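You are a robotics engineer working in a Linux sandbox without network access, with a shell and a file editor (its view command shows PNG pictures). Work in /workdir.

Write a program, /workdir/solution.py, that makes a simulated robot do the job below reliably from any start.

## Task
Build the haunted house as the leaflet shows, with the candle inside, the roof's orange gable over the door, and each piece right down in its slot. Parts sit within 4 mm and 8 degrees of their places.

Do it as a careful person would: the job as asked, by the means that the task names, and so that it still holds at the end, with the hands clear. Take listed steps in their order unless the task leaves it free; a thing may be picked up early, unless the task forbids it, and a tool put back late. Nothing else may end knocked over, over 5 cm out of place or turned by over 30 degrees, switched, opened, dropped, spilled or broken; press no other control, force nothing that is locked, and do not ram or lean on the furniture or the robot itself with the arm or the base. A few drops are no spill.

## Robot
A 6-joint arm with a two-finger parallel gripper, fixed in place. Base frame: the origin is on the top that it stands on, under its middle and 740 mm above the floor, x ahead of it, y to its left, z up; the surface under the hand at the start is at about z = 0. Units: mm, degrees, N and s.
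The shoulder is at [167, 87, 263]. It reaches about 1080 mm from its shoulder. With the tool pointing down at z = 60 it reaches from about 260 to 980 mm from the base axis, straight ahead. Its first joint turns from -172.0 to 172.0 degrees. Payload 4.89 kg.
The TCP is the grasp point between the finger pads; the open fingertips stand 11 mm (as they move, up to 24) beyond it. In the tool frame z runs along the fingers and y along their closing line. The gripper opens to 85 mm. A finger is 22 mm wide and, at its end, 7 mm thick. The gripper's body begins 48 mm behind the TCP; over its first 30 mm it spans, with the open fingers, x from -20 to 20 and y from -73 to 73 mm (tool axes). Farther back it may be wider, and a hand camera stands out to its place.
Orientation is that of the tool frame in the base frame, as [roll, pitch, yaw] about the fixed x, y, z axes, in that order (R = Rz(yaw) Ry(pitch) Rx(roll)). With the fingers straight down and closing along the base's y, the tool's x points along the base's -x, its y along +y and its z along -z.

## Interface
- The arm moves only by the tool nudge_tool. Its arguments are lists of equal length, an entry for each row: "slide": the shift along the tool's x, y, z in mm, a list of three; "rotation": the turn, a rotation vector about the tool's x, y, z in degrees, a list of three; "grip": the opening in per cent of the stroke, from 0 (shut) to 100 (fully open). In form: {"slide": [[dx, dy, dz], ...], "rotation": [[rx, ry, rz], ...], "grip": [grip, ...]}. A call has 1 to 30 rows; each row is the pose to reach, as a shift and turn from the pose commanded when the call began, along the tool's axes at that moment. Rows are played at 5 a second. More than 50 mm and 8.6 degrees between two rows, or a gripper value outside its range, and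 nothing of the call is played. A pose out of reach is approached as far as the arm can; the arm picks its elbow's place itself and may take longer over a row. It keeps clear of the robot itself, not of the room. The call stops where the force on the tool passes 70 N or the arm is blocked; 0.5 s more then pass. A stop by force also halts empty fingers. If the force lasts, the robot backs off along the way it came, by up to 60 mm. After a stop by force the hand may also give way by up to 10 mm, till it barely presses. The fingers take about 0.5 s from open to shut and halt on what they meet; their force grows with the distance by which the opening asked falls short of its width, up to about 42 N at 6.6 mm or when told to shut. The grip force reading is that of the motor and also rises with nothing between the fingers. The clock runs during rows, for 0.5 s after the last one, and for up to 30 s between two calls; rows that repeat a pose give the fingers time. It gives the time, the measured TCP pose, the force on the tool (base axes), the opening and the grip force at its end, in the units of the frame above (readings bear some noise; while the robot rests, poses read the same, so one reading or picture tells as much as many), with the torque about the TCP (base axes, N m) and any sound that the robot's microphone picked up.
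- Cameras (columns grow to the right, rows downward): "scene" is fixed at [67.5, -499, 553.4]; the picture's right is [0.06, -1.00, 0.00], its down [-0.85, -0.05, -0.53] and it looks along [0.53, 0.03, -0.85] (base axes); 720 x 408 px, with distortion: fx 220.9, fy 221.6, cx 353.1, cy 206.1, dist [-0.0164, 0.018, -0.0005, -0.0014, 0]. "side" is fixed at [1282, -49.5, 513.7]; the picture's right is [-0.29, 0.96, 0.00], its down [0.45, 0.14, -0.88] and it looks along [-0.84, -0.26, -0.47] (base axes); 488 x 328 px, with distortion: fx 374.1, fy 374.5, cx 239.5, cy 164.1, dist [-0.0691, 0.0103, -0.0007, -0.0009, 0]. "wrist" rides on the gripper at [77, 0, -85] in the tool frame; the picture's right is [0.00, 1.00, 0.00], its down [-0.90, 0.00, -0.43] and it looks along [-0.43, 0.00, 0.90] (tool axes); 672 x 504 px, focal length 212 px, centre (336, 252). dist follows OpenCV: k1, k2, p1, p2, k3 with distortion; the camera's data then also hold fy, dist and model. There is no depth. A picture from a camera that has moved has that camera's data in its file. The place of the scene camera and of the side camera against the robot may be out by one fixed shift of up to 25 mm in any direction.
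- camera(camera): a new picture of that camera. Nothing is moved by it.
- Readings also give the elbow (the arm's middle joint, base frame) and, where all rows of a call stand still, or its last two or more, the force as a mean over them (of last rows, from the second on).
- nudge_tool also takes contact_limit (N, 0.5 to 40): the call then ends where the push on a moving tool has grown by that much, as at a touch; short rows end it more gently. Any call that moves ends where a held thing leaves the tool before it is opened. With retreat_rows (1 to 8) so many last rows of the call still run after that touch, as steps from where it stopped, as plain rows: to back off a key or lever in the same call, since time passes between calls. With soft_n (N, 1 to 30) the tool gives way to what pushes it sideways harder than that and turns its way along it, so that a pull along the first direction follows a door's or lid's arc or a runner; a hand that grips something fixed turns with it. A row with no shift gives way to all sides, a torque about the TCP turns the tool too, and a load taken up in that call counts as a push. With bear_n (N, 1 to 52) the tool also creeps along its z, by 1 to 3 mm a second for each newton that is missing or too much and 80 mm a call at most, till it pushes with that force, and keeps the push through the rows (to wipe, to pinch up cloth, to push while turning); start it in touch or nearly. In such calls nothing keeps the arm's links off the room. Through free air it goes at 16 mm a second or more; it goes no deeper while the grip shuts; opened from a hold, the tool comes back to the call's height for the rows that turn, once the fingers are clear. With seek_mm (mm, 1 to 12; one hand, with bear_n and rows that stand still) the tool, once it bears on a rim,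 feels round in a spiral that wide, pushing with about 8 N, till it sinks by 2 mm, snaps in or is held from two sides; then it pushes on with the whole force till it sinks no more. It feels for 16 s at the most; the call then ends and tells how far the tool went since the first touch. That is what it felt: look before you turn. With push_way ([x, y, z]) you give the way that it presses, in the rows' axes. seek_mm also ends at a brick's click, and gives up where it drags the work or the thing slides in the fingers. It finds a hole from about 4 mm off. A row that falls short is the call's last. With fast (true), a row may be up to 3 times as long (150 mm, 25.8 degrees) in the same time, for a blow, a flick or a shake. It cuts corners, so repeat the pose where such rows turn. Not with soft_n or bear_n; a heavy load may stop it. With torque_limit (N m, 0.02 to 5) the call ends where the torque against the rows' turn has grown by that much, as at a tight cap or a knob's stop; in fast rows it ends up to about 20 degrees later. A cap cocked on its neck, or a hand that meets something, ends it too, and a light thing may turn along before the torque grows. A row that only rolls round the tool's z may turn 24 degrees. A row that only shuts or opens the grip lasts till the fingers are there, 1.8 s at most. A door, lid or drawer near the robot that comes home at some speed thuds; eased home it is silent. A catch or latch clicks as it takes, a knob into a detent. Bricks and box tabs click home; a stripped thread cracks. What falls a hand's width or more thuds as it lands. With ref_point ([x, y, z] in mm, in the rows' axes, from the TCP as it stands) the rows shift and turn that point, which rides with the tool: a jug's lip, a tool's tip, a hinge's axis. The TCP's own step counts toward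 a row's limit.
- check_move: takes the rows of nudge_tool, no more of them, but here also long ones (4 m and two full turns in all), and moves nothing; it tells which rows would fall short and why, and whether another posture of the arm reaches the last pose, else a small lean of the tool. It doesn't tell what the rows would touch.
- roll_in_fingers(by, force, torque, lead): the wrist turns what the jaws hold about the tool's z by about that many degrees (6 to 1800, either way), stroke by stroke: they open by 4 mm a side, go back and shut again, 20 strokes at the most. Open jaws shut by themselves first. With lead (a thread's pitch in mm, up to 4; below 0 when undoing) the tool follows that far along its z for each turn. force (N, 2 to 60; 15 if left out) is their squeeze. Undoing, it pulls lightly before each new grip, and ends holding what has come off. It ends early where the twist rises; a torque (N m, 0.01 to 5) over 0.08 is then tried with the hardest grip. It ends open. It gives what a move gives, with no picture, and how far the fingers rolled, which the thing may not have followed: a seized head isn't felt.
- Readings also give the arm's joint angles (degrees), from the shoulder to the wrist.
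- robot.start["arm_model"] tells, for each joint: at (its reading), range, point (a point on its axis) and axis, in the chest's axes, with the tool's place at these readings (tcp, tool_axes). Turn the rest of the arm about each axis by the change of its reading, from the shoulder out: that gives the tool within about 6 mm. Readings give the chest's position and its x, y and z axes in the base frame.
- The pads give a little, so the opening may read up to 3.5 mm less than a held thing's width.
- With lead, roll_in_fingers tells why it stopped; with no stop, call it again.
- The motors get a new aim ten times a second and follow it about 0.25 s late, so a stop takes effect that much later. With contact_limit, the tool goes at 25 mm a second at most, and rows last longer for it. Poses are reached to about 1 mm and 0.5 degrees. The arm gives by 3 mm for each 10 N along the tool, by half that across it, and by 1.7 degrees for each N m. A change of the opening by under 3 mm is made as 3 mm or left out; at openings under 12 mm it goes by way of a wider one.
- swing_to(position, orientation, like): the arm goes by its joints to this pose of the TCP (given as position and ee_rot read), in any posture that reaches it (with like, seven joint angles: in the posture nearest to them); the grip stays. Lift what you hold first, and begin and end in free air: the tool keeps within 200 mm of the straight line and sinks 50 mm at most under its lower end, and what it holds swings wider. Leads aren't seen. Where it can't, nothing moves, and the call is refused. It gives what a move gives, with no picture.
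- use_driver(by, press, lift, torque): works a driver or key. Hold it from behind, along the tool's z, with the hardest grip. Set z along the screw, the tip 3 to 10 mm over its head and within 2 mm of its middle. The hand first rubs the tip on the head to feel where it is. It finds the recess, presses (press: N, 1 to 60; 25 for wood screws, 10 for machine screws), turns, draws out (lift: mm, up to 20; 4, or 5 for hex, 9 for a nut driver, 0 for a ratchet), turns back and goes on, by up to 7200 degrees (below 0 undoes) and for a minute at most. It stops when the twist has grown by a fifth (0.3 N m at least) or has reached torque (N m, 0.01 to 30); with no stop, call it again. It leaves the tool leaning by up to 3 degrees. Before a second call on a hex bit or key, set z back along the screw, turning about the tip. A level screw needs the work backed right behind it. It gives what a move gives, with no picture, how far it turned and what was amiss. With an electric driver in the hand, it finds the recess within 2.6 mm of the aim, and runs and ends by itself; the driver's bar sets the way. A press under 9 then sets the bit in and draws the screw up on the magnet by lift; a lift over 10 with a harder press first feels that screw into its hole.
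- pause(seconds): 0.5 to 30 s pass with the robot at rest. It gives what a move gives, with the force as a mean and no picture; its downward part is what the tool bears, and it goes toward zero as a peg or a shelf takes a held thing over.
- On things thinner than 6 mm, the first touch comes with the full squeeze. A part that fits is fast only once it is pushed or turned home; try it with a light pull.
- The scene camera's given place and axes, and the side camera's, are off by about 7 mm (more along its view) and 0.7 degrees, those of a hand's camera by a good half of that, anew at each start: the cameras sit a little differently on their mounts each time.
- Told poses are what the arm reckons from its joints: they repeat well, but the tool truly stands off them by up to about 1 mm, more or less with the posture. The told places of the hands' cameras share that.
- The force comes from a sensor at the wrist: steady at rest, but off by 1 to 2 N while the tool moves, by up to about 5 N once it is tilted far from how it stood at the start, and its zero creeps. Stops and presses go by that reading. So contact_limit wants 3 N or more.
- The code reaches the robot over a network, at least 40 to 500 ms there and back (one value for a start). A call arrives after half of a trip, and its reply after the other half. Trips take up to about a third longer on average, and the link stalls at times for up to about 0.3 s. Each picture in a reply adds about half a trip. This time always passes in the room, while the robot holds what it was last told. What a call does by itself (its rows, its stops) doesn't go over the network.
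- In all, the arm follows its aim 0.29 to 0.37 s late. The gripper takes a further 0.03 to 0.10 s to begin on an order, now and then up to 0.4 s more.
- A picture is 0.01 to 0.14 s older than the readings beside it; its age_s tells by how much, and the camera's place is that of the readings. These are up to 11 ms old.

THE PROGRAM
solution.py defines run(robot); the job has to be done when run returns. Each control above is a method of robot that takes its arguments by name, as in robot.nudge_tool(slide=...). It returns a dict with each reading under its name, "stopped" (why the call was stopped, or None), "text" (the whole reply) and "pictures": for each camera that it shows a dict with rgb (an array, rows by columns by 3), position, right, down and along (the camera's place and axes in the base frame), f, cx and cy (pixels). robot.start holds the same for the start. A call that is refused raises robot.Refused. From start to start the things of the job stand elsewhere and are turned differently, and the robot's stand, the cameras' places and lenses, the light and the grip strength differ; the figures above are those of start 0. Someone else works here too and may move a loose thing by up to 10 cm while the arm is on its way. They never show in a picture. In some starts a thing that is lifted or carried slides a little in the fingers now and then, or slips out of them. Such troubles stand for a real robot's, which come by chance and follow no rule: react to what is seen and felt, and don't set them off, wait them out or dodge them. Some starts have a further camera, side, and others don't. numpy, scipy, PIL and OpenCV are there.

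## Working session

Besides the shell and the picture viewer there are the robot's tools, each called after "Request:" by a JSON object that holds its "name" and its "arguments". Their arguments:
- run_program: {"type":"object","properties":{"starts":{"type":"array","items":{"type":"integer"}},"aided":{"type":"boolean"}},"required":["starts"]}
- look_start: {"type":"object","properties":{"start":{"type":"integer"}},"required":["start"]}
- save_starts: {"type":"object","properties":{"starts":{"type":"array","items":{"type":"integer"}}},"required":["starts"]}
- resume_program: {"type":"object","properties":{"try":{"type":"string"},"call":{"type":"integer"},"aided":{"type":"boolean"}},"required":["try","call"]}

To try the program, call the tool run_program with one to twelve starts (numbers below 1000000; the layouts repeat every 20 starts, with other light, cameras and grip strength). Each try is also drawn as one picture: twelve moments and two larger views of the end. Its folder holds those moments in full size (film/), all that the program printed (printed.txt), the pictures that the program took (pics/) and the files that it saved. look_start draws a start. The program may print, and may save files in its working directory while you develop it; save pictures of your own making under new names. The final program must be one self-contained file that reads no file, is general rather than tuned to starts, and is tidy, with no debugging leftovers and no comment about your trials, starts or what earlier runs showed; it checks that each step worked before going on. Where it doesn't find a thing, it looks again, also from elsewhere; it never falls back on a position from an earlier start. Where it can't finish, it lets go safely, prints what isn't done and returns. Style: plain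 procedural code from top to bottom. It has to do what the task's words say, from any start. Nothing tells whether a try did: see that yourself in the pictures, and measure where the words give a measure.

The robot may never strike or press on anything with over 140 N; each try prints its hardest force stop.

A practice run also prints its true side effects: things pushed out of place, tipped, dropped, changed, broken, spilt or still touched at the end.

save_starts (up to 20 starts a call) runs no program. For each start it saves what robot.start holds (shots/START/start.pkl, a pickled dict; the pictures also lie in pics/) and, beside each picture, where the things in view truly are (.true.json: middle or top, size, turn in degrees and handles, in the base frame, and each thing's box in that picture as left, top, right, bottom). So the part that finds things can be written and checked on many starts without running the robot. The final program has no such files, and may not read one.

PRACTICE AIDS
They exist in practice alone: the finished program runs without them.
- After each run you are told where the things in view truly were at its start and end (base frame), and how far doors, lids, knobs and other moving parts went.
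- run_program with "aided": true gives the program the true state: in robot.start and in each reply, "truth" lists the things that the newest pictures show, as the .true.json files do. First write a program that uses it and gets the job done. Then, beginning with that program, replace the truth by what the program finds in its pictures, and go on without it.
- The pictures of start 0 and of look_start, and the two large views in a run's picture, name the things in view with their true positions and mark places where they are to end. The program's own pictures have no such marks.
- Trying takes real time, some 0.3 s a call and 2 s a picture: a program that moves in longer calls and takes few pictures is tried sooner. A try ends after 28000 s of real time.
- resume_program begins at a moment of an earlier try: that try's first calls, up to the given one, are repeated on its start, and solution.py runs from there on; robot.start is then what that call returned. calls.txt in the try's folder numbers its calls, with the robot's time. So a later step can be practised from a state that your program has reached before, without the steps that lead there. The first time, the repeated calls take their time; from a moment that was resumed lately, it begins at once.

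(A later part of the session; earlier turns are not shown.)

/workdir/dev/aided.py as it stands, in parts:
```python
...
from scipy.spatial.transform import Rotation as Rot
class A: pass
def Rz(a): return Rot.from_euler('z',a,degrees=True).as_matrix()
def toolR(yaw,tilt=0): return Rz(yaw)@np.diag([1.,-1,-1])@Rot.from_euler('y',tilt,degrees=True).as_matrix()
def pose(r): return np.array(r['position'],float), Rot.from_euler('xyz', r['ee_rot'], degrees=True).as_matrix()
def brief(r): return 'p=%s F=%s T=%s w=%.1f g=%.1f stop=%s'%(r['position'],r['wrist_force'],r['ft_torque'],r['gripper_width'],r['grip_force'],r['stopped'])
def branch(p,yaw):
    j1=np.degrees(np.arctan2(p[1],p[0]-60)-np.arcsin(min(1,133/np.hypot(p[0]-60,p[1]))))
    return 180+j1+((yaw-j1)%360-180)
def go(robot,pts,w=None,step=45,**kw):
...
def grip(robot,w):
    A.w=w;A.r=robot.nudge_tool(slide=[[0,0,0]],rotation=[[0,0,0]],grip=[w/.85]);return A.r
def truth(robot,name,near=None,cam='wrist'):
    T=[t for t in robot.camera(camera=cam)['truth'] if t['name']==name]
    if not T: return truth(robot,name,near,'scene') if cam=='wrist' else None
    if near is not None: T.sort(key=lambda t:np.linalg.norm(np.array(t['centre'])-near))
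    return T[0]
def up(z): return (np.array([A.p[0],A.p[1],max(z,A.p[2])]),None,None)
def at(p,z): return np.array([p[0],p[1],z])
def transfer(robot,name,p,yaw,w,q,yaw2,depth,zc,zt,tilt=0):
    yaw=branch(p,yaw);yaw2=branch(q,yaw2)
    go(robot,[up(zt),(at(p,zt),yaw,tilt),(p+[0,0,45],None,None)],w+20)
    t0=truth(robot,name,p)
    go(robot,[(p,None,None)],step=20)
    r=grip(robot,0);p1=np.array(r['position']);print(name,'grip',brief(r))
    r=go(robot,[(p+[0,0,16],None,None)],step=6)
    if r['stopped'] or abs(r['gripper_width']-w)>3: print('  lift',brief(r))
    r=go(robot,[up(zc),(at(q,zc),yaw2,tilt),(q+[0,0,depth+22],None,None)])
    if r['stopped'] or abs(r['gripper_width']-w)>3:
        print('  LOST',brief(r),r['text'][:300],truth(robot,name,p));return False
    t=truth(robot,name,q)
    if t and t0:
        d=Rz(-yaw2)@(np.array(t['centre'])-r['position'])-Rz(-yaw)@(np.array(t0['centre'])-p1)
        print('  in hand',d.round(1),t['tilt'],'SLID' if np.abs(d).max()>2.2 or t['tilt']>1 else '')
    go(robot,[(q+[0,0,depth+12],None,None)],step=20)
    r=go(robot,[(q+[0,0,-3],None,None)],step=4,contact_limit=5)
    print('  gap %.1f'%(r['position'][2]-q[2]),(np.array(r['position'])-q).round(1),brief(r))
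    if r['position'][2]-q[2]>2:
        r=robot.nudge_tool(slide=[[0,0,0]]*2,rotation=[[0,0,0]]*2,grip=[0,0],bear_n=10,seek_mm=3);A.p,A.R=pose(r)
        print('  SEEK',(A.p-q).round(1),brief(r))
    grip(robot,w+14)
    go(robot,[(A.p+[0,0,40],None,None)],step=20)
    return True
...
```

```bash
cd /workdir; python3 - <<'E'
s=open('dev/aided.py').read()
s=s[:s.index('def transfer')]
s=s.replace("class A: pass","""class A: pass
def print(*a):
    with open('log.txt','a') as f: f.write(' '.join(str(x) for x in a)+'\\n')""")
s=s.replace("r['stopped'])\ndef branch","(r['stopped'] or '')[:70])\ndef branch")
s+='''
def reach(robot,p,yaw,tilt):
    y=branch(p,yaw);pts=[(at(p,250),(y+A.yaw)/2,0),(at(p,250),y,tilt),(p-[0,0,6],y,tilt)]
    r=robot.check_move(slide=[list(A.R.T@(q-A.p)) for q,_,_ in pts],rotation=[list(Rot.from_matrix(A.R.T@toolR(a,b)).as_rotvec(degrees=True)) for _,a,b in pts],grip=[30]*len(pts))
    return 'would fall short' not in r
def transfer(robot,name,p,yaw,w,q,yaw2,depth,zc,zt,tilt=0):
    yaw=branch(p,yaw);yaw2=branch(q,yaw2)
    go(robot,[up(zt),(at(p,zt),yaw,tilt),(p+[0,0,60],None,None)],min(85,w+20))
    t0=truth(robot,name,p)
    if t0 and name in A.first:
        d=np.array(t0['centre'])-A.first.pop(name)
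        if np.abs(d).max()>2: print('  MOVED',name,d);p=p+d;go(robot,[up(zt),(at(p,zt),yaw,tilt),(p+[0,0,60],None,None)])
    go(robot,[(p,None,None)],step=20)
    r=grip(robot,0);p1=np.array(r['position']);print(name,'grip w=%.1f g=%.1f'%(r['gripper_width'],r['grip_force']),tilt)
    r=go(robot,[(p+[0,0,16],None,None)],step=6)
    if r['stopped'] or abs(r['gripper_width']-w)>3: print('  lift',brief(r))
    else: r=go(robot,[up(zc),(at(q,zc),yaw2,tilt),(q+[0,0,depth+35],None,None)])
    if r['stopped'] or abs(r['gripper_width']-w)>3:
        print('  LOST',name,'from',p.round(),'to',q.round(),brief(r),r['text'][-200:].replace('\\n','|'));robot.pause(seconds=1);print('     now',truth(robot,name,p));return False
    t=truth(robot,name,q);dz=0
    if t and t0:
        d=Rz(-yaw2)@(np.array(t['centre'])-r['position'])-Rz(-yaw)@(np.array(t0['centre'])-p1)
        if np.abs(d).max()>2.2 or t['tilt']>1: print('  SLID',name,d.round(1),t['tilt']);dz=-d[2]
    q=q+[0,0,dz]
    go(robot,[(q+[0,0,depth+8],None,None)],step=20)
    r=go(robot,[(q+[0,0,-4],None,None)],step=4,contact_limit=5)
    print('  gap %.1f'%(r['position'][2]-q[2]),(np.array(r['position'])-q).round(1),r['wrist_force'])
    if r['position'][2]-q[2]>2.5:
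        r=robot.nudge_tool(slide=[[0,0,0]]*2,rotation=[[0,0,0]]*2,grip=[0,0],bear_n=10,seek_mm=3);A.p,A.R=pose(r)
        print('  SEEK',name,(A.p-q).round(1),brief(r))
    grip(robot,min(85,w+14))
    go(robot,[(A.p+[0,0,40],None,None)],step=20)
    return True
def run(robot):
    A.p,A.R=pose(robot.start);A.yaw=180;A.tilt=0;A.w=85
    T={t['name']:t for t in robot.start['truth']}
    A.first={n:np.array(t['centre']) for n,t in T.items() if n not in('side wall','picket fence','flameless candle','chimney','house roof')}
    pl=T['house plinth'];k=pl['yaw'];o=at(pl['centre'],0)
    B=lambda x,y,z:o+Rz(k)@[x,y,z]
    def P(x,y,z):
        t=truth(robot,'house plinth')
        if np.abs(at(t['centre'],0)-o).max()>3: print('  PLINTH',t)
        return at(t['centre'],0)+Rz(t['yaw'])@[x,y,z]
    def loose(n):
        c=truth(robot,n);A.first[n]=np.array(c['centre'])
        if n in T and np.abs(A.first[n]-T[n]['centre']).max()>2: print('  MOVED earlier',T[n],c)
        return c
    go(robot,[up(320),(B(-150,-80,320),branch(o,k-90),0)])
    c=loose('flameless candle');p=np.array(c['centre'],float)
    transfer(robot,'flameless candle',p+[0,0,12],k,36,P(-40,25,50),k,12,110,200)
    for name,p,q,dy,dep,zc in(('door wall',(-215,135,125),(-40,-13,131),0,12,240),('window wall',(-360,135,125),(-40,63,131),0,12,240),
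        ('side wall',(-215,50,62),(-83,25,80),-90,85,215),('side wall',(-360,50,62),(3,25,80),-90,85,260)):
        if not transfer(robot,name,B(*p),k,5,P(*q),k+dy,dep,zc,230):return
    go(robot,[up(280)]);go(robot,[(B(200,60,280),None,None)])
    c=loose('house roof')
    if not transfer(robot,'house roof',at(c['centre'],103.5),c['yaw']-90,18,P(-40,25,182),k-90,25,300,280):return
    tl=next(t for t in(0,15,30,45) if reach(robot,B(205,-40,50),k,t))
    transfer(robot,'wooden bat',B(205,-40,50),k,5,P(-40,-15,208.5),k,9,260,260,tl)
    go(robot,[up(280)]);go(robot,[(B(-250,-80,280),None,None)])
    c=loose('chimney')
    if c['tilt']<5:
        a=(c['yaw']-k+90)%180-90
        transfer(robot,'chimney',at(c['centre'],c['centre'][2]+17),k+a-90,25,P(-40,61,207),k-90,9,290,290)
    for name,p,q,y1,y2,w,dep,zc,tl in(('tree trunk',(375,130,70),(79,35,76),0,0,5,12,215,0),('tree crown',(375,40,118),(79,35,136),0,-90,5,72,250,0),
        ('gravestone',(-375,-30,48),(100,-66,54),0,0,5,12,290,0),('wooden ghost',(296,-40,56),(56,-34,62),0,0,5,12,200,0),
        ('picket fence',(-190,-30,46),(8,-68,52),-90,-90,60,12,290,0),('picket fence',(-285,-30,46),(-88,-68,52),-90,-90,60,12,130,0)):
        if name=='wooden ghost' and not reach(robot,B(*p),k,0):
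            for dy,t,z,w2 in((0,15,56,5),(0,25,56,5),(-90,15,77,28),(-90,25,77,28)):
                if reach(robot,B(300,-40,z),k+dy,t):
                    transfer(robot,name,B(300,-40,z),k+dy,w2,B(375,130,z),k+dy,12,130,270,t);p=(371,130,56);break
        transfer(robot,name,B(*p),k+y1,w,P(*q),k+y2,dep,zc,270,tl)
    go(robot,[up(280),(B(0,-120,280),None,None)])
    robot.camera(camera='wrist')
'''
open('dev/aided.py','w').write(s)
E
cp dev/aided.py solution.py
```

```text
(no output)
```

Request:
{"name": "run_program", "arguments": {"starts": [0,1,2,3,5,6,7,12], "aided": true}}

```text
start 0: the program ran to its end; ended at 305 s after 194 calls; force stops 1, the hardest at 91 N; side effects: none; picture: runs/011_start0/film.png
truly, at the start (base frame, mm): house plinth middle [490.0, -254.0, 15.0], turned 180.0 degrees; door wall middle [705.0, -389.0, 80.0], turned 180.0 degrees; window wall middle [850.0, -389.0, 80.0], turned -180.0 degrees; side wall middle [705.0, -304.0, 45.0], turned 180.0 degrees; side wall middle [850.0, -304.0, 45.0], turned 180.0 degrees; flameless candle middle [533.0, -99.0, 29.0], turned 120.0 degrees; house roof middle [255.0, -359.0, 52.0], turned 180.0 degrees; chimney middle [736.0, -146.0, 29.0], turned 3.0 degrees; wooden bat middle [285.0, -214.0, 33.0], turned 180.0 degrees; tree trunk middle [115.0, -384.0, 55.0], turned 180.0 degrees; tree crown middle [115.0, -294.0, 68.0], turned -180.0 degrees; picket fence middle [680.0, -224.0, 33.0], turned 180.0 degrees; picket fence middle [775.0, -224.0, 33.0], turned 180.0 degrees; gravestone middle [865.0, -224.0, 33.0], turned 180.0 degrees; wooden ghost middle [190.0, -214.0, 40.0], turned 180.0 degrees; haunted house leaflet middle [490.0, -544.0, 133.0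], turned -180.0 degrees
truly, at the end (base frame, mm): house plinth middle [488.0, -254.0, 15.0], turned -180.0 degrees; door wall middle [528.0, -241.0, 86.0], turned -180.0 degrees; window wall middle [528.0, -317.0, 86.0], turned -180.0 degrees; side wall middle [571.0, -279.0, 63.0], turned 90.0 degrees; side wall middle [485.0, -279.0, 63.0], turned 90.0 degrees; flameless candle middle [527.0, -280.0, 38.0], turned 122.0 degrees; house roof middle [528.0, -278.0, 130.0], turned -180.0 degrees; chimney middle [528.0, -314.0, 189.0], turned 0.0 degrees; wooden bat middle [528.0, -238.0, 191.0], turned -180.0 degrees; tree trunk middle [409.0, -290.0, 61.0], turned -179.0 degrees; tree crown middle [409.0, -290.0, 86.0], turned 90.0 degrees; picket fence middle [480.0, -187.0, 39.0], turned -180.0 degrees; picket fence middle [576.0, -187.0, 39.0], turned 180.0 degrees; gravestone middle [388.0, -189.0, 39.0], turned -180.0 degrees; wooden ghost middle [428.0, -220.0, 46.0], turned -180.0 degrees; house board middle [490.0, -274.0, 9.0], turned -180.0 degrees

start 1: the program ran to its end; ended at 39 s after 23 calls; force stops 0; side effects: none; picture: runs/011_start1/film.png
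truly, at the start (base frame, mm): house plinth middle [490.0, -254.0, 15.0], turned -180.0 degrees; door wall middle [705.0, -389.0, 80.0], turned 180.0 degrees; window wall middle [850.0, -389.0, 80.0], turned -180.0 degrees; side wall middle [705.0, -304.0, 45.0], turned 180.0 degrees; side wall middle [850.0, -304.0, 45.0], turned 180.0 degrees; flameless candle middle [563.0, -127.0, 32.0], turned 112.0 degrees; house roof middle [255.0, -359.0, 52.0], turned 180.0 degrees; chimney middle [746.0, -176.0, 29.0], turned -136.0 degrees; wooden bat middle [285.0, -214.0, 33.0], turned 180.0 degrees; tree trunk middle [115.0, -384.0, 55.0], turned 180.0 degrees; tree crown middle [115.0, -294.0, 68.0], turned -180.0 degrees; picket fence middle [680.0, -224.0, 33.0], turned 180.0 degrees; picket fence middle [775.0, -224.0, 33.0], turned 180.0 degrees; gravestone middle [865.0, -224.0, 33.0], turned 180.0 degrees; wooden ghost middle [190.0, -214.0, 40.0], turned 180.0 degrees; house board middle [490.0, -274.0, 9.0], turned 180.0 degrees
truly, at the end (base frame, mm): house plinth middle [490.0, -254.0, 15.0], turned -180.0 degrees; door wall middle [735.0, -323.0, 65.0], turned 163.0 degrees; window wall middle [850.0, -389.0, 80.0], turned -180.0 degrees; side wall middle [705.0, -302.0, 45.0], turned -180.0 degrees; side wall middle [850.0, -304.0, 45.0], turned -180.0 degrees; flameless candle middle [530.0, -279.0, 38.0], turned 113.0 degrees; house roof middle [255.0, -359.0, 52.0], turned -180.0 degrees; chimney middle [746.0, -176.0, 29.0], turned -136.0 degrees; wooden bat middle [285.0, -214.0, 33.0], turned -180.0 degrees; tree trunk middle [115.0, -384.0, 55.0], turned -180.0 degrees; tree crown middle [115.0, -294.0, 68.0], turned -180.0 degrees; picket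 fence middle [680.0, -224.0, 33.0], turned -180.0 degrees; picket fence middle [775.0, -224.0, 33.0], turned -180.0 degrees; gravestone middle [865.0, -224.0, 33.0], turned -180.0 degrees; wooden ghost middle [190.0, -214.0, 40.0], turned -180.0 degrees; house board middle [490.0, -274.0, 9.0], turned -180.0 degrees

start 2: the program ran to its end; ended at 287 s after 177 calls; force stops 1, the hardest at 94 N; side effects: none; picture: runs/011_start2/film.png
truly, at the start (base frame, mm): house plinth middle [491.0, 61.0, 15.0], turned -135.0 degrees; door wall middle [738.0, 117.0, 80.0], turned -135.0 degrees; window wall middle [841.0, 220.0, 80.0], turned -135.0 degrees; side wall middle [678.0, 177.0, 45.0], turned -135.0 degrees; side wall middle [781.0, 280.0, 45.0], turned -135.0 degrees; flameless candle middle [536.0, 298.0, 32.0], turned -101.0 degrees; house roof middle [399.0, -180.0, 52.0], turned -135.0 degrees; chimney middle [748.0, 467.0, 11.0], turned -36.0 degrees; wooden bat middle [317.0, -56.0, 33.0], turned -135.0 degrees; tree trunk middle [317.0, -296.0, 55.0], turned -135.0 degrees; tree crown middle [254.0, -233.0, 68.0], turned -135.0 degrees; picket fence middle [604.0, 216.0, 33.0], turned -135.0 degrees; picket fence middle [671.0, 284.0, 33.0], turned -135.0 degrees; gravestone middle [735.0, 347.0, 33.0], turned -135.0 degrees; wooden ghost middle [250.0, -123.0, 40.0], turned -135.0 degrees; haunted house leaflet middle [696.0, -144.0, 133.0], turned -135.0 degrees
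truly, at the end (base frame, mm): house plinth middle [488.0, 61.0, 15.0], turned -136.0 degrees; door wall middle [508.0, 98.0, 86.0], turned -136.0 degrees; window wall middle [560.0, 43.0, 86.0], turned -136.0 degrees; side wall middle [565.0, 101.0, 63.0], turned 134.0 degrees; side wall middle [503.0, 41.0, 63.0], turned 134.0 degrees; flameless candle middle [535.0, 71.0, 38.0], turned -102.0 degrees; house roof middle [533.0, 71.0, 130.0], turned -136.0 degrees; chimney middle [748.0, 467.0, 11.0], turned -36.0 degrees; wooden bat middle [506.0, 100.0, 191.0], turned -136.0 degrees; tree trunk middle [455.0, -19.0, 61.0], turned -136.0 degrees; tree crown middle [455.0, -19.0, 86.0], turned 134.0 degrees; picket fence middle [435.0, 105.0, 39.0], turned -137.0 degrees; picket fence middle [505.0, 171.0, 39.0], turned -136.0 degrees; gravestone middle [370.0, 40.0, 39.0], turned -136.0 degrees; wooden ghost middle [250.0, -123.0, 40.0], turned -135.0 degrees; house board middle [505.0, 47.0, 9.0], turned -135.0 degrees

start 3: the program ran to its end; ended at 301 s after 183 calls; force stops 1, the hardest at 90 N; side effects: none; picture: runs/011_start3/film.png
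truly, at the start (base frame, mm): house plinth middle [440.0, -304.0, 15.0], turned -180.0 degrees; door wall middle [655.0, -439.0, 80.0], turned 180.0 degrees; window wall middle [800.0, -439.0, 80.0], turned -180.0 degrees; side wall middle [655.0, -354.0, 45.0], turned 180.0 degrees; side wall middle [800.0, -354.0, 45.0], turned 180.0 degrees; flameless candle middle [490.0, -183.0, 32.0], turned -155.0 degrees; house roof middle [205.0, -409.0, 52.0], turned 180.0 degrees; chimney middle [737.0, -124.0, 23.0], turned -116.0 degrees; wooden bat middle [235.0, -264.0, 33.0], turned 180.0 degrees; tree trunk middle [65.0, -434.0, 55.0], turned 180.0 degrees; tree crown middle [65.0, -344.0, 68.0], turned -180.0 degrees; picket fence middle [630.0, -274.0, 33.0], turned 180.0 degrees; picket fence middle [725.0, -274.0, 33.0], turned 180.0 degrees; gravestone middle [815.0, -274.0, 33.0], turned 180.0 degrees; wooden ghost middle [140.0, -264.0, 40.0], turned 180.0 degrees; house board middle [440.0, -324.0, 9.0], turned 180.0 degrees
truly, at the end (base frame, mm): house plinth middle [440.0, -304.0, 15.0], turned 180.0 degrees; door wall middle [480.0, -291.0, 86.0], turned -180.0 degrees; window wall middle [480.0, -367.0, 86.0], turned -180.0 degrees; side wall middle [524.0, -329.0, 63.0], turned 90.0 degrees; side wall middle [438.0, -329.0, 63.0], turned 90.0 degrees; flameless candle middle [480.0, -329.0, 38.0], turned -155.0 degrees; house roof middle [480.0, -330.0, 130.0], turned -180.0 degrees; chimney middle [480.0, -366.0, 189.0], turned -180.0 degrees; wooden bat middle [480.0, -290.0, 191.0], turned -180.0 degrees; tree trunk middle [361.0, -339.0, 61.0], turned 180.0 degrees; tree crown middle [65.0, -344.0, 68.0], turned -180.0 degrees; picket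 fence middle [435.0, -248.0, 50.0], turned 177.0 degrees; picket fence middle [528.0, -236.0, 39.0], turned -180.0 degrees; gravestone middle [341.0, -238.0, 39.0], turned -180.0 degrees; wooden ghost middle [140.0, -264.0, 40.0], turned -180.0 degrees; house board middle [440.0, -324.0, 9.0], turned -180.0 degrees

start 5: the program ran to its end; ended at 32 s after 19 calls; force stops 1, the hardest at 72 N; side effects: house candle is still touched; house door is still touched; picture: runs/011_start5/film.png
truly, at the start (base frame, mm): house plinth middle [490.0, -304.0, 15.0], turned 180.0 degrees; door wall middle [705.0, -439.0, 80.0], turned 180.0 degrees; window wall middle [850.0, -439.0, 80.0], turned -180.0 degrees; side wall middle [705.0, -354.0, 45.0], turned 180.0 degrees; side wall middle [850.0, -354.0, 45.0], turned 180.0 degrees; flameless candle middle [614.0, -155.0, 30.0], turned 155.0 degrees; house roof middle [255.0, -409.0, 52.0], turned 180.0 degrees; chimney middle [931.0, -192.0, 23.0], turned -61.0 degrees; wooden bat middle [285.0, -264.0, 33.0], turned 180.0 degrees; tree trunk middle [115.0, -434.0, 55.0], turned 180.0 degrees; tree crown middle [115.0, -344.0, 68.0], turned -180.0 degrees; picket fence middle [680.0, -274.0, 33.0], turned 180.0 degrees; picket fence middle [775.0, -274.0, 33.0], turned 180.0 degrees; gravestone middle [865.0, -274.0, 33.0], turned 180.0 degrees; wooden ghost middle [190.0, -264.0, 40.0], turned 180.0 degrees; house board middle [490.0, -324.0, 9.0], turned 180.0 degrees
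truly, at the end (base frame, mm): house plinth middle [490.0, -305.0, 15.0], turned 180.0 degrees; door wall middle [705.0, -461.0, 79.0], turned 180.0 degrees; window wall middle [850.0, -441.0, 80.0], turned 180.0 degrees; side wall middle [705.0, -355.0, 45.0], turned 180.0 degrees; side wall middle [850.0, -356.0, 45.0], turned 180.0 degrees; flameless candle middle [707.0, -451.0, 153.0], turned 154.0 degrees; house roof middle [255.0, -410.0, 52.0], turned 180.0 degrees; chimney middle [931.0, -192.0, 23.0], turned -61.0 degrees; wooden bat middle [286.0, -265.0, 33.0], turned 180.0 degrees; tree trunk middle [115.0, -434.0, 55.0], turned 180.0 degrees; tree crown middle [115.0, -344.0, 68.0], turned 180.0 degrees; picket fence middle [680.0, -275.0, 33.0], turned 180.0 degrees; picket fence middle [775.0, -276.0, 33.0], turned 180.0 degrees; gravestone middle [865.0, -276.0, 33.0], turned 180.0 degrees; wooden ghost middle [191.0, -264.0, 40.0], turned 180.0 degrees; haunted house leaflet middle [490.0, -594.0, 133.0], turned -180.0 degrees

start 6: the program ran to its end; ended at 350 s after 197 calls; force stops 0; side effects: none; picture: runs/011_start6/film.png
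truly, at the start (base frame, mm): house plinth middle [490.0, -254.0, 15.0], turned 180.0 degrees; door wall middle [705.0, -389.0, 80.0], turned 180.0 degrees; window wall middle [850.0, -389.0, 80.0], turned 180.0 degrees; side wall middle [705.0, -304.0, 45.0], turned 180.0 degrees; side wall middle [850.0, -304.0, 45.0], turned 180.0 degrees; flameless candle middle [710.0, -98.0, 29.0], turned 41.0 degrees; house roof middle [255.0, -359.0, 52.0], turned 180.0 degrees; chimney middle [733.0, -192.0, 29.0], turned 35.0 degrees; wooden bat middle [285.0, -214.0, 33.0], turned 180.0 degrees; tree trunk middle [115.0, -384.0, 55.0], turned 180.0 degrees; tree crown middle [115.0, -294.0, 68.0], turned -180.0 degrees; picket fence middle [680.0, -224.0, 33.0], turned 180.0 degrees; picket fence middle [775.0, -224.0, 33.0], turned 180.0 degrees; gravestone middle [865.0, -224.0, 33.0], turned 180.0 degrees; wooden ghost middle [190.0, -214.0, 40.0], turned 180.0 degrees; haunted house leaflet middle [490.0, -544.0, 133.0], turned -180.0 degrees
truly, at the end (base frame, mm): house plinth middle [491.0, -258.0, 15.0], turned 179.0 degrees; door wall middle [531.0, -246.0, 86.0], turned 179.0 degrees; window wall middle [530.0, -321.0, 86.0], turned 179.0 degrees; side wall middle [574.0, -284.0, 63.0], turned 89.0 degrees; side wall middle [488.0, -283.0, 63.0], turned 89.0 degrees; flameless candle middle [531.0, -284.0, 38.0], turned 43.0 degrees; house roof middle [531.0, -284.0, 130.0], turned 180.0 degrees; chimney middle [530.0, -320.0, 189.0], turned 1.0 degrees; wooden bat middle [531.0, -244.0, 191.0], turned 179.0 degrees; tree trunk middle [411.0, -292.0, 61.0], turned 179.0 degrees; tree crown middle [411.0, -293.0, 86.0], turned 89.0 degrees; picket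 fence middle [484.0, -190.0, 39.0], turned 179.0 degrees; picket fence middle [579.0, -191.0, 39.0], turned -180.0 degrees; gravestone middle [392.0, -191.0, 39.0], turned 179.0 degrees; wooden ghost middle [432.0, -224.0, 46.0], turned 179.0 degrees; house board middle [490.0, -274.0, 9.0], turned 180.0 degrees

start 7: the program ran to its end; ended at 429 s after 197 calls; force stops 1, the hardest at 96 N; side effects: none; picture: runs/011_start7/film.png
truly, at the start (base frame, mm): house plinth middle [490.0, -254.0, 15.0], turned -180.0 degrees; door wall middle [705.0, -389.0, 80.0], turned 180.0 degrees; window wall middle [850.0, -389.0, 80.0], turned -180.0 degrees; side wall middle [705.0, -304.0, 45.0], turned 180.0 degrees; side wall middle [850.0, -304.0, 45.0], turned 180.0 degrees; flameless candle middle [595.0, -134.0, 32.0], turned -94.0 degrees; house roof middle [255.0, -359.0, 52.0], turned 180.0 degrees; chimney middle [822.0, -53.0, 23.0], turned 87.0 degrees; wooden bat middle [285.0, -214.0, 33.0], turned 180.0 degrees; tree trunk middle [115.0, -384.0, 55.0], turned 180.0 degrees; tree crown middle [115.0, -294.0, 68.0], turned -180.0 degrees; picket fence middle [680.0, -224.0, 33.0], turned 180.0 degrees; picket fence middle [775.0, -224.0, 33.0], turned 180.0 degrees; gravestone middle [865.0, -224.0, 33.0], turned 180.0 degrees; wooden ghost middle [190.0, -214.0, 40.0], turned 180.0 degrees
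truly, at the end (base frame, mm): house plinth middle [490.0, -254.0, 15.0], turned 180.0 degrees; door wall middle [530.0, -242.0, 86.0], turned -180.0 degrees; window wall middle [530.0, -317.0, 86.0], turned 180.0 degrees; side wall middle [573.0, -279.0, 63.0], turned 90.0 degrees; side wall middle [436.0, -263.0, 27.0], turned 108.0 degrees; flameless candle middle [530.0, -280.0, 38.0], turned -94.0 degrees; house roof middle [530.0, -281.0, 130.0], turned 180.0 degrees; chimney middle [530.0, -317.0, 189.0], turned 0.0 degrees; wooden bat middle [530.0, -241.0, 191.0], turned 180.0 degrees; tree trunk middle [396.0, -361.0, 21.0], turned 160.0 degrees; tree crown middle [411.0, -289.0, 91.0], turned 91.0 degrees; picket fence middle [489.0, -212.0, 29.0], turned -178.0 degrees; picket fence middle [578.0, -186.0, 39.0], turned 180.0 degrees; gravestone middle [390.0, -188.0, 39.0], turned -180.0 degrees; wooden ghost middle [433.0, -147.0, 19.0], turned 180.0 degrees; house board middle [490.0, -274.0, 9.0], turned 180.0 degrees

start 12: the program ran to its end; ended at 463 s after 196 calls; force stops 1, the hardest at 93 N; side effects: none; picture: runs/011_start12/film.png
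truly, at the start (base frame, mm): house plinth middle [455.0, 25.0, 15.0], turned -135.0 degrees; door wall middle [703.0, 82.0, 80.0], turned -135.0 degrees; window wall middle [805.0, 184.0, 80.0], turned -135.0 degrees; side wall middle [643.0, 142.0, 45.0], turned -135.0 degrees; side wall middle [745.0, 245.0, 45.0], turned -135.0 degrees; flameless candle middle [439.0, 222.0, 30.0], turned 178.0 degrees; house roof middle [343.0, -224.0, 52.0], turned -45.0 degrees; chimney middle [632.0, 312.0, 29.0], turned 107.0 degrees; wooden bat middle [282.0, -91.0, 33.0], turned -135.0 degrees; tree trunk middle [282.0, -332.0, 55.0], turned -135.0 degrees; tree crown middle [218.0, -268.0, 68.0], turned -135.0 degrees; picket fence middle [569.0, 181.0, 33.0], turned -135.0 degrees; picket fence middle [636.0, 248.0, 33.0], turned -135.0 degrees; gravestone middle [699.0, 312.0, 33.0], turned -135.0 degrees; wooden ghost middle [215.0, -158.0, 40.0], turned -135.0 degrees; haunted house leaflet middle [660.0, -180.0, 133.0], turned -135.0 degrees
truly, at the end (base frame, mm): house plinth middle [459.0, 25.0, 15.0], turned -136.0 degrees; door wall middle [479.0, 62.0, 86.0], turned -136.0 degrees; window wall middle [531.0, 8.0, 86.0], turned -136.0 degrees; side wall middle [536.0, 65.0, 63.0], turned 134.0 degrees; side wall middle [474.0, 6.0, 63.0], turned 134.0 degrees; flameless candle middle [505.0, 36.0, 38.0], turned -178.0 degrees; house roof middle [505.0, 35.0, 130.0], turned -136.0 degrees; chimney middle [530.0, 9.0, 189.0], turned 45.0 degrees; wooden bat middle [477.0, 64.0, 191.0], turned -136.0 degrees; tree trunk middle [426.0, -55.0, 61.0], turned -136.0 degrees; tree crown middle [426.0, -55.0, 86.0], turned 134.0 degrees; picket fence middle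 [369.0, 111.0, 9.0], turned -136.0 degrees; picket fence middle [475.0, 135.0, 39.0], turned -135.0 degrees; gravestone middle [341.0, 4.0, 39.0], turned -136.0 degrees; wooden ghost middle [215.0, -159.0, 40.0], turned -135.0 degrees; house board middle [470.0, 11.0, 9.0], turned -135.0 degrees
```

```bash
cd /workdir; for d in runs/011_*; do echo == $d; grep -vE '^  gap|grip w' $d/log.txt | cut -c1-420; grep -E '^  gap' $d/log.txt | awk '{printf "%s ",$2}'; grep -m1 'door wall grip' $d/log.txt; done
```

```text
== runs/011_start0
  SLID flameless candle [-0.2 -0.9  0.8] 11
  SEEK flameless candle [-1.   0.6  3.6] p=[529.0, -278.4, 52.8] F=[0.1, 0.3, 0.3] T=[-0.02, 0.04, 0.03] w=37.5 g=39.9 stop=stopped in row 2: it sank and bears again, or is held from two sides; 
  SLID side wall [   0.2  -85.8 -120.3] 0
   !! short [ 480. -187.   99.] p=[482.2, -190.9, 118.1] F=[-7.3, 1.2, 46.4] T=[-2.16, -1.19, -0.4] w=59.9 g=42.1 stop= [-40.2, 14.4, 0.0, 131.5, 150.8, 91.7, 50.5]
  SLID picket fence [-1.2 -0.9  0. ] 5
   !! short [ 480. -187.   72.] p=[482.8, -192.8, 115.3] F=[0.2, 0.2, 0.3] T=[-0.03, 0.03, 0.01] w=59.9 g=41.6 stop=stopped in row 3: the force on the tool passed its limit at 91 N (the  [-40.7, 14.8, 0.0, 131.3, 150.7, 91.1, 50.1]
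  SEEK picket fence [-0.1 -0.4  0.4] p=[575.9, -187.4, 52.4] F=[-0.1, 0.0, 0.2] T=[0.01, 0.0, 0.02] w=59.9 g=41.5 stop=stopped in row 2: it sank and bears again, or is held from two sides; 
11.1 0.6 -0.7 0.6 -3.4 0.4 0.2 0.3 0.6 -0.8 -0.3 0.0 -0.1 -0.1 11.8 door wall grip w=4.8 g=39.6 0
== runs/011_start1
   !! short [ 530. -241.  178.] p=[603.3, -302.9, 239.2] F=[-0.3, 0.1, -0.5] T=[-0.02, -0.02, 0.0] w=0.0 g=21.6 stop=stopped in row 7: the held thing left the tool; the commanded pose is  [-41.5, 21.6, 0.0, 95.4, 117.4, 90.2, -41.4]
   SOUND ['heard: thud']
  LOST door wall from [ 705. -389.  125.] to [ 530. -241.  131.] p=[603.3, -302.9, 239.2] F=[-0.3, 0.1, -0.5] T=[-0.02, -0.02, 0.0] w=0.0 g=21.6 stop=stopped in row 7: the held thing left the tool; the commanded pose is  hest position: [0.2, -0.2, 263.1]|chest axes: [[1.0, 0.0, 0.0], [0.0, 1.0, 0.0], [0.0, 0.0, 1.0]]|heard: thud|stopped in row 7: the held thing left the tool; the commanded pose is now the measured on
     now {'name': 'door wall', 'centre': [735.0, -323.0, 65.0], 'size': [112.0, 5.0, 147.0], 'yaw': 163.0, 'tilt': 48, 'foot_top_z': [-1.0, 131.0]}
-0.3 door wall grip w=4.9 g=25.0 0
== runs/011_start12
  SLID flameless candle [-1.  -0.6  1.4] 8
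  SEEK flameless candle [-0.3  1.6  2.2] p=[500.7, 37.2, 50.8] F=[-4.2, -4.3, 11.1] T=[0.02, 0.11, 0.06] w=35.3 g=32.4 stop=
   !! short [500.7  37.2  90.8] p=[500.9, 38.2, 87.5] F=[-0.5, 0.1, 0.9] T=[-0.02, -0.07, -0.01] w=50.0 g=0.0 stop= [-13.0, 17.1, 0.0, 132.9, 149.9, 89.5, -56.9]
  SEEK door wall [-1.8  1.3 -0.3] p=[473.6, 65.1, 130.7] F=[0.2, 0.4, 1.2] T=[-0.08, 0.05, 0.01] w=4.9 g=30.8 stop=stopped in row 2: it sank and bears again, or is held from two sides; 
  SEEK window wall [-0.5  0.3 -0.3] p=[527.0, 9.8, 130.7] F=[-0.2, -0.1, 1.7] T=[-0.04, -0.1, -0.09] w=5.2 g=30.1 stop=stopped in row 2: it sank and bears again, or is held from two sides; 
  SLID side wall [  -2.1  -88.5 -118.2] 0
   !! short [501.1  36.8 215. ] p=[501.3, 35.9, 219.1] F=[-4.1, -0.6, 10.9] T=[-0.77, 0.31, -0.16] w=19.2 g=32.6 stop= [-12.1, 0.7, 0.0, 124.7, 125.1, 91.4, 33.1]
  SEEK house roof [-7.  -4.9 18.4] p=[494.1, 31.9, 200.4] F=[-2.2, 0.2, 2.8] T=[-0.22, -0.06, 0.03] w=17.8 g=33.1 stop=stopped in row 2: it sank and bears again, or is held from two sides; 
  SEEK tree trunk [-0.5 -3.   0. ] p=[422.0, -55.1, 76.0] F=[4.1, 2.1, 6.4] T=[0.05, -0.14, 0.09] w=5.2 g=30.9 stop=
   !! short [422.  -55.1 116. ] p=[419.8, -55.5, 113.4] F=[0.4, -0.2, 0.7] T=[0.04, 0.06, 0.01] w=18.9 g=0.1 stop= [-30.2, 4.0, 0.0, 143.5, 147.2, 90.2, -76.1]
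  SEEK gravestone [-0.3 -0.3  2.6] p=[336.9, 3.7, 56.6] F=[-1.1, 0.7, 1.6] T=[-0.11, -0.15, 0.02] w=5.2 g=29.8 stop=
   !! short [ 214.6 -158.8   93. ] p=[215.8, -159.7, 96.0] F=[0.6, 0.0, 3.2] T=[-0.12, -0.09, 0.01] w=0.0 g=26.5 stop=stopped in row 4: the held thing left the tool; the commanded pose is  [-73.5, -7.4, 0.0, 155.2, 134.7, 97.1, -27.6]
  lift p=[215.8, -159.7, 96.0] F=[0.6, 0.0, 3.2] T=[-0.12, -0.09, 0.01] w=0.0 g=26.5 stop=stopped in row 4: the held thing left the tool; the commanded pose is 
  LOST wooden ghost from [ 215. -159.   77.] to [ 282. -332.   77.] p=[215.8, -159.7, 96.0] F=[0.6, 0.0, 3.2] T=[-0.12, -0.09, 0.01] w=0.0 g=26.5 stop=stopped in row 4: the held thing left the tool; the commanded pose is  0, -140.0]|chest position: [0.0, -0.0, 263.0]|chest axes: [[1.0, 0.0, 0.0], [0.0, 1.0, 0.0], [0.0, 0.0, 1.0]]|stopped in row 4: the held thing left the tool; the commanded pose is now the measured o
     now {'name': 'wooden ghost', 'centre': [212.0, -157.0, 40.0], 'size': [42.0, 5.0, 67.0], 'yaw': -135.0, 'tilt': 8, 'foot_top_z': [6.0, 74.0]}
  lift p=[284.5, -328.7, 71.9] F=[-0.2, 0.2, 0.7] T=[-0.03, -0.03, 0.01] w=0.0 g=27.0 stop=
  LOST wooden ghost from [ 285. -329.   56.] to [392.  12.  62.] p=[284.5, -328.7, 71.9] F=[-0.2, 0.2, 0.7] T=[-0.03, -0.03, 0.01] w=0.0 g=27.0 stop=  90.0, -120.3]|elbow: [95.9, -110.1, 672.0]|joints allow a turn about the tool's z of: [290.0, -50.0]|chest position: [0.0, -0.0, 263.0]|chest axes: [[1.0, 0.0, 0.0], [0.0, 1.0, 0.0], [0.0, 0.0, 1.0]]
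     now {'name': 'wooden ghost', 'centre': [215.0, -159.0, 40.0], 'size': [42.0, 5.0, 67.0], 'yaw': -135.0, 'tilt': 0, 'foot_top_z': [7.0, 74.0]}
   !! short [403.   69.4  99. ] p=[407.2, 67.2, 118.2] F=[-5.1, -3.1, 49.8] T=[-0.88, -2.39, -0.34] w=59.8 g=33.1 stop= [-10.8, 1.2, 0.0, 148.5, 154.9, 90.7, 34.9]
  SLID picket fence [-1.  -0.4  0.2] 5
   !! short [403.   69.4  71.8] p=[409.0, 65.5, 119.0] F=[-1.0, 0.5, 7.2] T=[-0.24, -0.41, -0.01] w=59.8 g=32.1 stop=stopped in row 3: the force on the tool passed its limit at 93 N (the  [-11.0, 1.0, 0.0, 148.5, 155.2, 90.7, 34.8]
  SEEK picket fence [10.1 -8.4 12.7] p=[413.1, 61.0, 64.5] F=[-0.4, 0.7, 1.6] T=[-0.06, -0.05, 0.01] w=59.8 g=32.2 stop=stopped in row 2: it sank and bears again, or is held from two sides; 
  SEEK picket fence [ 2.6 -0.7 -0.4] p=[474.7, 135.3, 51.6] F=[-2.4, 5.5, 7.2] T=[0.16, -0.18, -0.02] w=59.8 g=32.4 stop=
12.4 11.7 10.1 -0.7 -4.5 34.2 -0.7 -0.2 10.2 0.2 10.4 67.6 10.3 door wall grip w=5.2 g=30.7 0
== runs/011_start2
  SLID side wall [  -0.3  -87.  -120.4] 0
   !! short [ 250.6 -122.8   93. ] p=[251.5, -123.7, 96.8] F=[2.3, 2.2, 11.9] T=[0.05, 0.02, -0.03] w=0.0 g=14.5 stop= [-63.1, -7.1, 0.0, 154.4, 133.0, 94.6, -17.7]
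  lift p=[251.5, -123.7, 96.8] F=[2.3, 2.2, 11.9] T=[0.05, 0.02, -0.03] w=0.0 g=14.5 stop=
  LOST wooden ghost from [ 251. -123.   77.] to [ 318. -296.   77.] p=[251.5, -123.7, 96.8] F=[2.3, 2.2, 11.9] T=[0.05, 0.02, -0.03] w=0.0 g=14.5 stop= 7]|elbow: [41.9, 50.1, 684.8]|joints allow a turn about the tool's z of: [190.0, -150.0]|chest position: [0.0, 0.1, 262.9]|chest axes: [[1.0, 0.0, 0.0001], [0.0, 1.0, -0.0001], [-0.0001, 0.0001, 1.0]]
     now {'name': 'wooden ghost', 'centre': [247.0, -121.0, 41.0], 'size': [42.0, 5.0, 67.0], 'yaw': -135.0, 'tilt': 7, 'foot_top_z': [6.0, 75.0]}
   !! short [ 320.6 -293.3  116. ] p=[318.7, -293.1, 111.9] F=[-0.1, -0.1, -0.5] T=[0.04, -0.01, 0.0] w=25.0 g=0.0 stop= [-68.5, 7.7, 0.0, 139.7, 147.2, 90.2, -113.2]
  lift p=[321.4, -293.6, 71.8] F=[0.1, -0.4, -0.7] T=[0.07, 0.01, 0.0] w=0.0 g=20.0 stop=
  LOST wooden ghost from [ 321. -293.   56.] to [427.  45.  62.] p=[321.4, -293.6, 71.8] F=[0.1, -0.4, -0.7] T=[0.07, 0.01, 0.0] w=0.0 g=20.0 stop=  90.0, -113.5]|elbow: [108.1, -102.0, 673.0]|joints allow a turn about the tool's z of: [280.0, -60.0]|chest position: [0.0, 0.1, 262.9]|chest axes: [[1.0, 0.0, 0.0], [0.0, 1.0, 0.0], [0.0, 0.0, 1.0]]
     now {'name': 'wooden ghost', 'centre': [250.0, -123.0, 40.0], 'size': [42.0, 5.0, 67.0], 'yaw': -135.0, 'tilt': 0, 'foot_top_z': [7.0, 74.0]}
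   !! short [437.3 103.4  99. ] p=[441.4, 101.5, 118.3] F=[-4.9, -3.2, 47.1] T=[-0.77, -2.3, -0.31] w=60.1 g=25.1 stop= [-4.1, 6.6, 0.0, 142.1, 153.7, 91.2, 41.6]
  SLID picket fence [-1.  -1.4 -0.6] 6
   !! short [437.3 103.4  72.6] p=[443.4, 99.8, 115.4] F=[0.0, -0.3, -0.5] T=[0.04, 0.0, 0.02] w=60.1 g=24.9 stop=stopped in row 3: the force on the tool passed its limit at 94 N (the  [-4.6, 7.2, 0.0, 141.8, 153.4, 90.8, 41.3]
  SEEK picket fence [-0.7  0.5 -3.1] p=[436.6, 103.9, 49.5] F=[1.1, -5.6, 7.9] T=[0.08, -0.25, 0.21] w=60.1 g=24.5 stop=
  SEEK picket fence [-1.8  0.6 -2. ] p=[504.2, 171.3, 50.0] F=[-0.3, -0.2, 0.2] T=[0.04, -0.01, 0.01] w=60.1 g=24.1 stop=stopped in row 2: it sank and bears again, or is held from two sides; 
-0.1 0.2 0.5 0.2 -3.6 0.7 -0.7 -0.3 -0.3 -0.5 10.9 9.9 door wall grip w=4.7 g=22.7 0
== runs/011_start3
  SLID side wall [   2.3  -86.4 -119.8] 0
  SLID chimney [-0.4  0.8  0.2] 2
   !! short [  65. -344.  178.] p=[90.1, -344.6, 269.8] F=[-0.3, -0.4, -0.2] T=[0.07, -0.02, -0.01] w=24.9 g=0.0 stop= [-107.9, -19.6, 0.0, 132.3, 112.7, 89.9, -108.1]
   !! short [  65. -344.  118.] p=[89.9, -344.7, 268.4] F=[-0.1, -0.2, -0.1] T=[0.04, 0.01, 0.01] w=24.9 g=0.1 stop= [-107.8, -19.5, 0.0, 132.4, 112.9, 90.0, -108.0]
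   !! short [  65. -344.  134.] p=[89.9, -344.5, 267.5] F=[0.1, -0.2, -0.3] T=[0.04, 0.03, 0.01] w=0.0 g=32.6 stop= [-107.8, -19.4, 0.0, 132.6, 113.1, 90.0, -108.0]
  lift p=[89.9, -344.5, 267.5] F=[0.1, -0.2, -0.3] T=[0.04, 0.03, 0.01] w=0.0 g=32.6 stop=
  LOST tree crown from [  65. -344.  118.] to [ 361. -339.  136.] p=[89.9, -344.5, 267.5] F=[0.1, -0.2, -0.3] T=[0.04, 0.03, 0.01] w=0.0 g=32.6 stop= obot's body; short by 5.0 mm and 0.0 degrees)|joints allow a turn about the tool's z of: [0.0, -60.0]|chest position: [0.0, -0.1, 263.1]|chest axes: [[1.0, 0.0, 0.0], [0.0, 1.0, 0.0], [0.0, 0.0, 1.0]]
     now {'name': 'tree crown', 'centre': [65.0, -344.0, 68.0], 'size': [78.0, 5.0, 124.0], 'yaw': -180.0, 'tilt': 0, 'foot_top_z': [6.0, 130.0]}
   !! short [ 140. -264.   93.] p=[140.9, -265.3, 96.6] F=[1.3, -1.8, 10.9] T=[0.19, -0.12, -0.03] w=0.0 g=30.5 stop= [-99.4, 0.7, 0.0, 147.2, 133.2, 92.5, -9.3]
  lift p=[140.9, -265.3, 96.6] F=[1.3, -1.8, 10.9] T=[0.19, -0.12, -0.03] w=0.0 g=30.5 stop=
  LOST wooden ghost from [ 140. -264.   77.] to [  65. -434.   77.] p=[140.9, -265.3, 96.6] F=[1.3, -1.8, 10.9] T=[0.19, -0.12, -0.03] w=0.0 g=30.5 stop= ]|elbow: [66.0, -6.0, 687.8]|joints allow a turn about the tool's z of: [180.0, -160.0]|chest position: [0.0, -0.1, 263.1]|chest axes: [[1.0, 0.0, 0.0001], [0.0, 1.0, -0.0001], [-0.0001, 0.0001, 1.0]]
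     now {'name': 'wooden ghost', 'centre': [139.0, -260.0, 40.0], 'size': [42.0, 5.0, 67.0], 'yaw': -180.0, 'tilt': 8, 'foot_top_z': [6.0, 74.0]}
   !! short [  69. -434.  116.] p=[67.8, -432.3, 112.9] F=[-0.8, -0.1, 0.5] T=[0.01, -0.12, 0.01] w=24.9 g=0.1 stop= [-107.1, 12.1, 0.0, 133.6, 146.0, 89.9, -106.8]
  lift p=[68.7, -433.4, 71.6] F=[-0.9, -0.3, -0.4] T=[0.04, -0.11, -0.02] w=0.0 g=33.0 stop=
  LOST wooden ghost from [  69. -434.   56.] to [ 384. -270.   62.] p=[68.7, -433.4, 71.6] F=[-0.9, -0.3, -0.4] T=[0.04, -0.11, -0.02] w=0.0 g=33.0 stop=  89.9, -107.1]|elbow: [27.1, -134.2, 665.1]|joints allow a turn about the tool's z of: [280.0, -60.0]|chest position: [0.0, -0.1, 263.1]|chest axes: [[1.0, 0.0, 0.0], [0.0, 1.0, 0.0], [0.0, 0.0, 1.0]]
     now {'name': 'wooden ghost', 'centre': [140.0, -264.0, 40.0], 'size': [42.0, 5.0, 67.0], 'yaw': -180.0, 'tilt': 0, 'foot_top_z': [7.0, 74.0]}
   !! short [ 432. -236.   99.] p=[434.2, -240.1, 118.6] F=[-5.4, 1.7, 48.1] T=[-2.26, -1.09, -0.25] w=60.0 g=40.7 stop= [-49.4, 12.2, 0.0, 134.6, 152.1, 91.5, 41.2]
  SLID picket fence [-1.  -1.2  0.1] 6
   !! short [ 432.  -236.    71.9] p=[434.9, -242.4, 119.8] F=[-0.9, 0.6, 8.9] T=[-0.48, -0.22, 0.0] w=60.0 g=40.6 stop=stopped in row 3: the force on the tool passed its limit at 90 N (the  [-49.5, 12.1, 0.0, 134.7, 152.4, 91.4, 41.2]
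  SEEK picket fence [  2.8 -12.9  11.4] p=[434.8, -248.9, 63.3] F=[-1.0, 0.3, 1.4] T=[0.03, -0.09, 0.01] w=60.0 g=41.1 stop=stopped in row 2: it sank and bears again, or is held from two sides; 
-0.1 -0.2 -0.1 0.1 -4.5 0.2 0.1 -0.5 -0.3 0.0 68.4 -0.7 door wall grip w=4.9 g=38.4 0
== runs/011_start5
  lift p=[613.9, -155.1, 57.9] F=[-1.1, 0.1, -0.6] T=[0.0, -0.15, -0.01] w=40.0 g=32.8 stop=
  LOST flameless candle from [ 614. -155.   42.] to [ 530. -329.   50.] p=[613.9, -155.1, 57.9] F=[-1.1, 0.1, -0.6] T=[0.0, -0.15, -0.01] w=40.0 g=32.8 stop= 9.8, -29.1]|elbow: [264.9, -107.1, 618.9]|joints allow a turn about the tool's z of: [200.0, -140.0]|chest position: [-0.2, -0.0, 263.0]|chest axes: [[1.0, 0.0, 0.0], [0.0, 1.0, 0.0], [0.0, 0.0, 1.0]]
     now {'name': 'flameless candle', 'centre': [614.0, -153.0, 46.0], 'size': [36.0, 36.0, 52.0], 'yaw': 155.0, 'tilt': 19, 'foot_top_z': [13.0, 79.0]}
  MOVED door wall [ 0. -8.  0.]
   !! short [ 705. -447.  125.] p=[707.9, -445.9, 165.4] F=[0.8, 5.8, 5.3] T=[0.07, -0.08, 0.0] w=39.2 g=32.8 stop=stopped in row 5: the force on the tool passed its limit at 72 N (the  [-43.7, 45.8, 0.0, 67.9, 116.9, 92.1, -43.4]
   !! short [ 705. -447.  141.] p=[707.1, -451.1, 164.9] F=[-0.6, -3.3, 42.1] T=[-1.03, 0.0, 0.02] w=39.2 g=32.7 stop= [-44.2, 46.5, 0.0, 66.5, 115.2, 91.4, -44.2]
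  lift p=[707.1, -451.1, 164.9] F=[-0.6, -3.3, 42.1] T=[-1.03, 0.0, 0.02] w=39.2 g=32.7 stop=
  LOST door wall from [ 705. -447.  125.] to [ 530. -291.  131.] p=[707.1, -451.1, 164.9] F=[-0.6, -3.3, 42.1] T=[-1.03, 0.0, 0.02] w=39.2 g=32.7 stop=  allow a turn about the tool's z of: [220.0, -130.0]|chest position: [-0.4, 0.1, 263.0]|chest axes: [[1.0, 0.0, 0.001], [0.0, 1.0, -0.0007], [-0.001, 0.0007, 1.0]]|stops so far: 1, the hardest at 72 N
     now {'name': 'door wall', 'centre': [705.0, -461.0, 79.0], 'size': [112.0, 5.0, 147.0], 'yaw': 180.0, 'tilt': 17, 'foot_top_z': [8.0, 150.0]}
door wall grip w=39.2 g=33.2 0
== runs/011_start6
  SLID flameless candle [-0.8 -0.7  1.6] 6
  SEEK flameless candle [-0.7 -1.9  3. ] p=[529.3, -280.9, 51.4] F=[-0.5, -0.3, 0.4] T=[0.04, -0.04, 0.01] w=35.2 g=36.7 stop=stopped in row 2: it sank and bears again, or is held from two sides; 
  SLID side wall [  -0.8  -86.2 -119.3] 0
  SEEK wooden bat [-1.  -3.8 -0.4] p=[529.0, -243.8, 208.1] F=[-0.1, 0.1, 1.1] T=[-0.06, -0.13, 0.0] w=4.8 g=38.2 stop=stopped in row 2: it sank and bears again, or is held from two sides; 
  SEEK chimney [ 1.  -2.6  9.1] p=[531.0, -318.6, 216.1] F=[-0.1, 1.6, 6.3] T=[-0.02, -0.1, 0.01] w=24.4 g=41.1 stop=
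   !! short [ 531.  -318.6  256.1] p=[530.1, -318.4, 253.2] F=[0.0, 0.4, -0.9] T=[-0.05, -0.01, 0.0] w=39.1 g=0.1 stop= [-47.7, 14.2, 0.0, 103.1, 117.1, 90.2, 41.6]
  SEEK wooden ghost [-0.8  0.2 -0.1] p=[433.2, -221.8, 61.9] F=[-0.8, 0.8, -0.2] T=[-0.09, -0.08, 0.0] w=4.8 g=37.9 stop=stopped in row 2: it sank and bears again, or is held from two sides; 
  SEEK picket fence [ 2.1 -3.2  0.4] p=[580.1, -191.2, 52.4] F=[1.9, 5.2, 7.9] T=[-0.03, -0.19, -0.42] w=60.0 g=40.5 stop=
   !! short [ 580.1 -191.2   92.4] p=[577.9, -191.2, 89.7] F=[-0.5, 0.3, -0.4] T=[-0.04, -0.07, -0.01] w=74.8 g=0.0 stop= [-34.2, 27.3, 0.0, 114.7, 141.9, 90.2, 56.0]
14.3 -0.2 0.1 0.2 -4.2 0.0 8.9 8.9 -0.9 0.0 0.3 -0.1 9.7 0.1 10.1 door wall grip w=4.8 g=38.6 0
== runs/011_start7
  SLID side wall [  -1.7  -86.8 -119.6] 0
  SEEK house roof [-0.6 -0.7  0.1] p=[529.4, -279.7, 182.1] F=[0.5, -0.2, 0.6] T=[0.07, 0.03, 0.02] w=18.0 g=32.2 stop=stopped in row 2: it sank and bears again, or is held from two sides; 
  SEEK tree trunk [-2.9 -0.4 15.8] p=[408.1, -289.4, 91.8] F=[0.7, -2.4, 7.1] T=[-0.15, -0.05, 0.03] w=4.8 g=30.5 stop=
   !! short [ 408.1 -289.4  131.8] p=[407.1, -288.1, 129.2] F=[0.7, 0.3, -0.1] T=[-0.03, 0.09, 0.01] w=18.8 g=0.0 stop= [-56.9, 12.0, 0.0, 129.6, 141.3, 90.2, -57.4]
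  SEEK tree crown [-0.8  1.7  4. ] p=[410.2, -287.3, 140.0] F=[0.0, -1.4, 7.2] T=[-0.22, -0.09, 0.03] w=4.8 g=31.1 stop=
   !! short [ 410.2 -287.3  180. ] p=[410.1, -285.7, 177.2] F=[-0.3, 0.9, 0.3] T=[-0.11, -0.05, 0.01] w=18.8 g=0.1 stop= [-56.5, 6.0, 0.0, 126.7, 132.5, 89.9, 34.4]
  SEEK wooden ghost [ 0.8 -3.9 16.1] p=[434.8, -223.9, 78.1] F=[2.7, 1.4, 7.9] T=[-0.09, -0.11, 0.03] w=4.8 g=30.3 stop=
   !! short [ 434.8 -223.9  118.1] p=[433.1, -223.9, 115.2] F=[-0.4, 0.1, 0.1] T=[0.01, -0.06, 0.02] w=18.8 g=0.2 stop= [-49.0, 12.1, 0.0, 133.0, 145.2, 89.9, -49.9]
   !! short [ 482. -186.   99.] p=[484.4, -189.4, 118.2] F=[-5.4, 1.5, 46.2] T=[-2.17, -0.97, -0.3] w=60.0 g=32.5 stop= [-39.8, 14.5, 0.0, 131.3, 150.7, 91.9, 51.0]
  SLID picket fence [-1.  -0.2  0.2] 5
   !! short [ 482.  -186.    71.8] p=[485.1, -192.1, 118.9] F=[0.1, 0.0, 11.3] T=[-0.51, -0.08, 0.0] w=60.0 g=32.9 stop=stopped in row 3: the force on the tool passed its limit at 96 N (the  [-40.0, 14.5, 0.0, 131.4, 151.4, 91.9, 50.8]
  SEEK picket fence [ 4.7 -9.  11. ] p=[486.7, -195.0, 62.8] F=[0.5, 1.3, 1.1] T=[-0.08, 0.1, 0.03] w=60.0 g=32.7 stop=stopped in row 2: it sank and bears again, or is held from two sides; 
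-0.2 0.1 -0.3 0.1 -3.6 16.2 -0.4 -0.4 16.1 8.3 0.0 -0.4 16.3 68.1 0.5 door wall grip w=4.8 g=30.5 0
```

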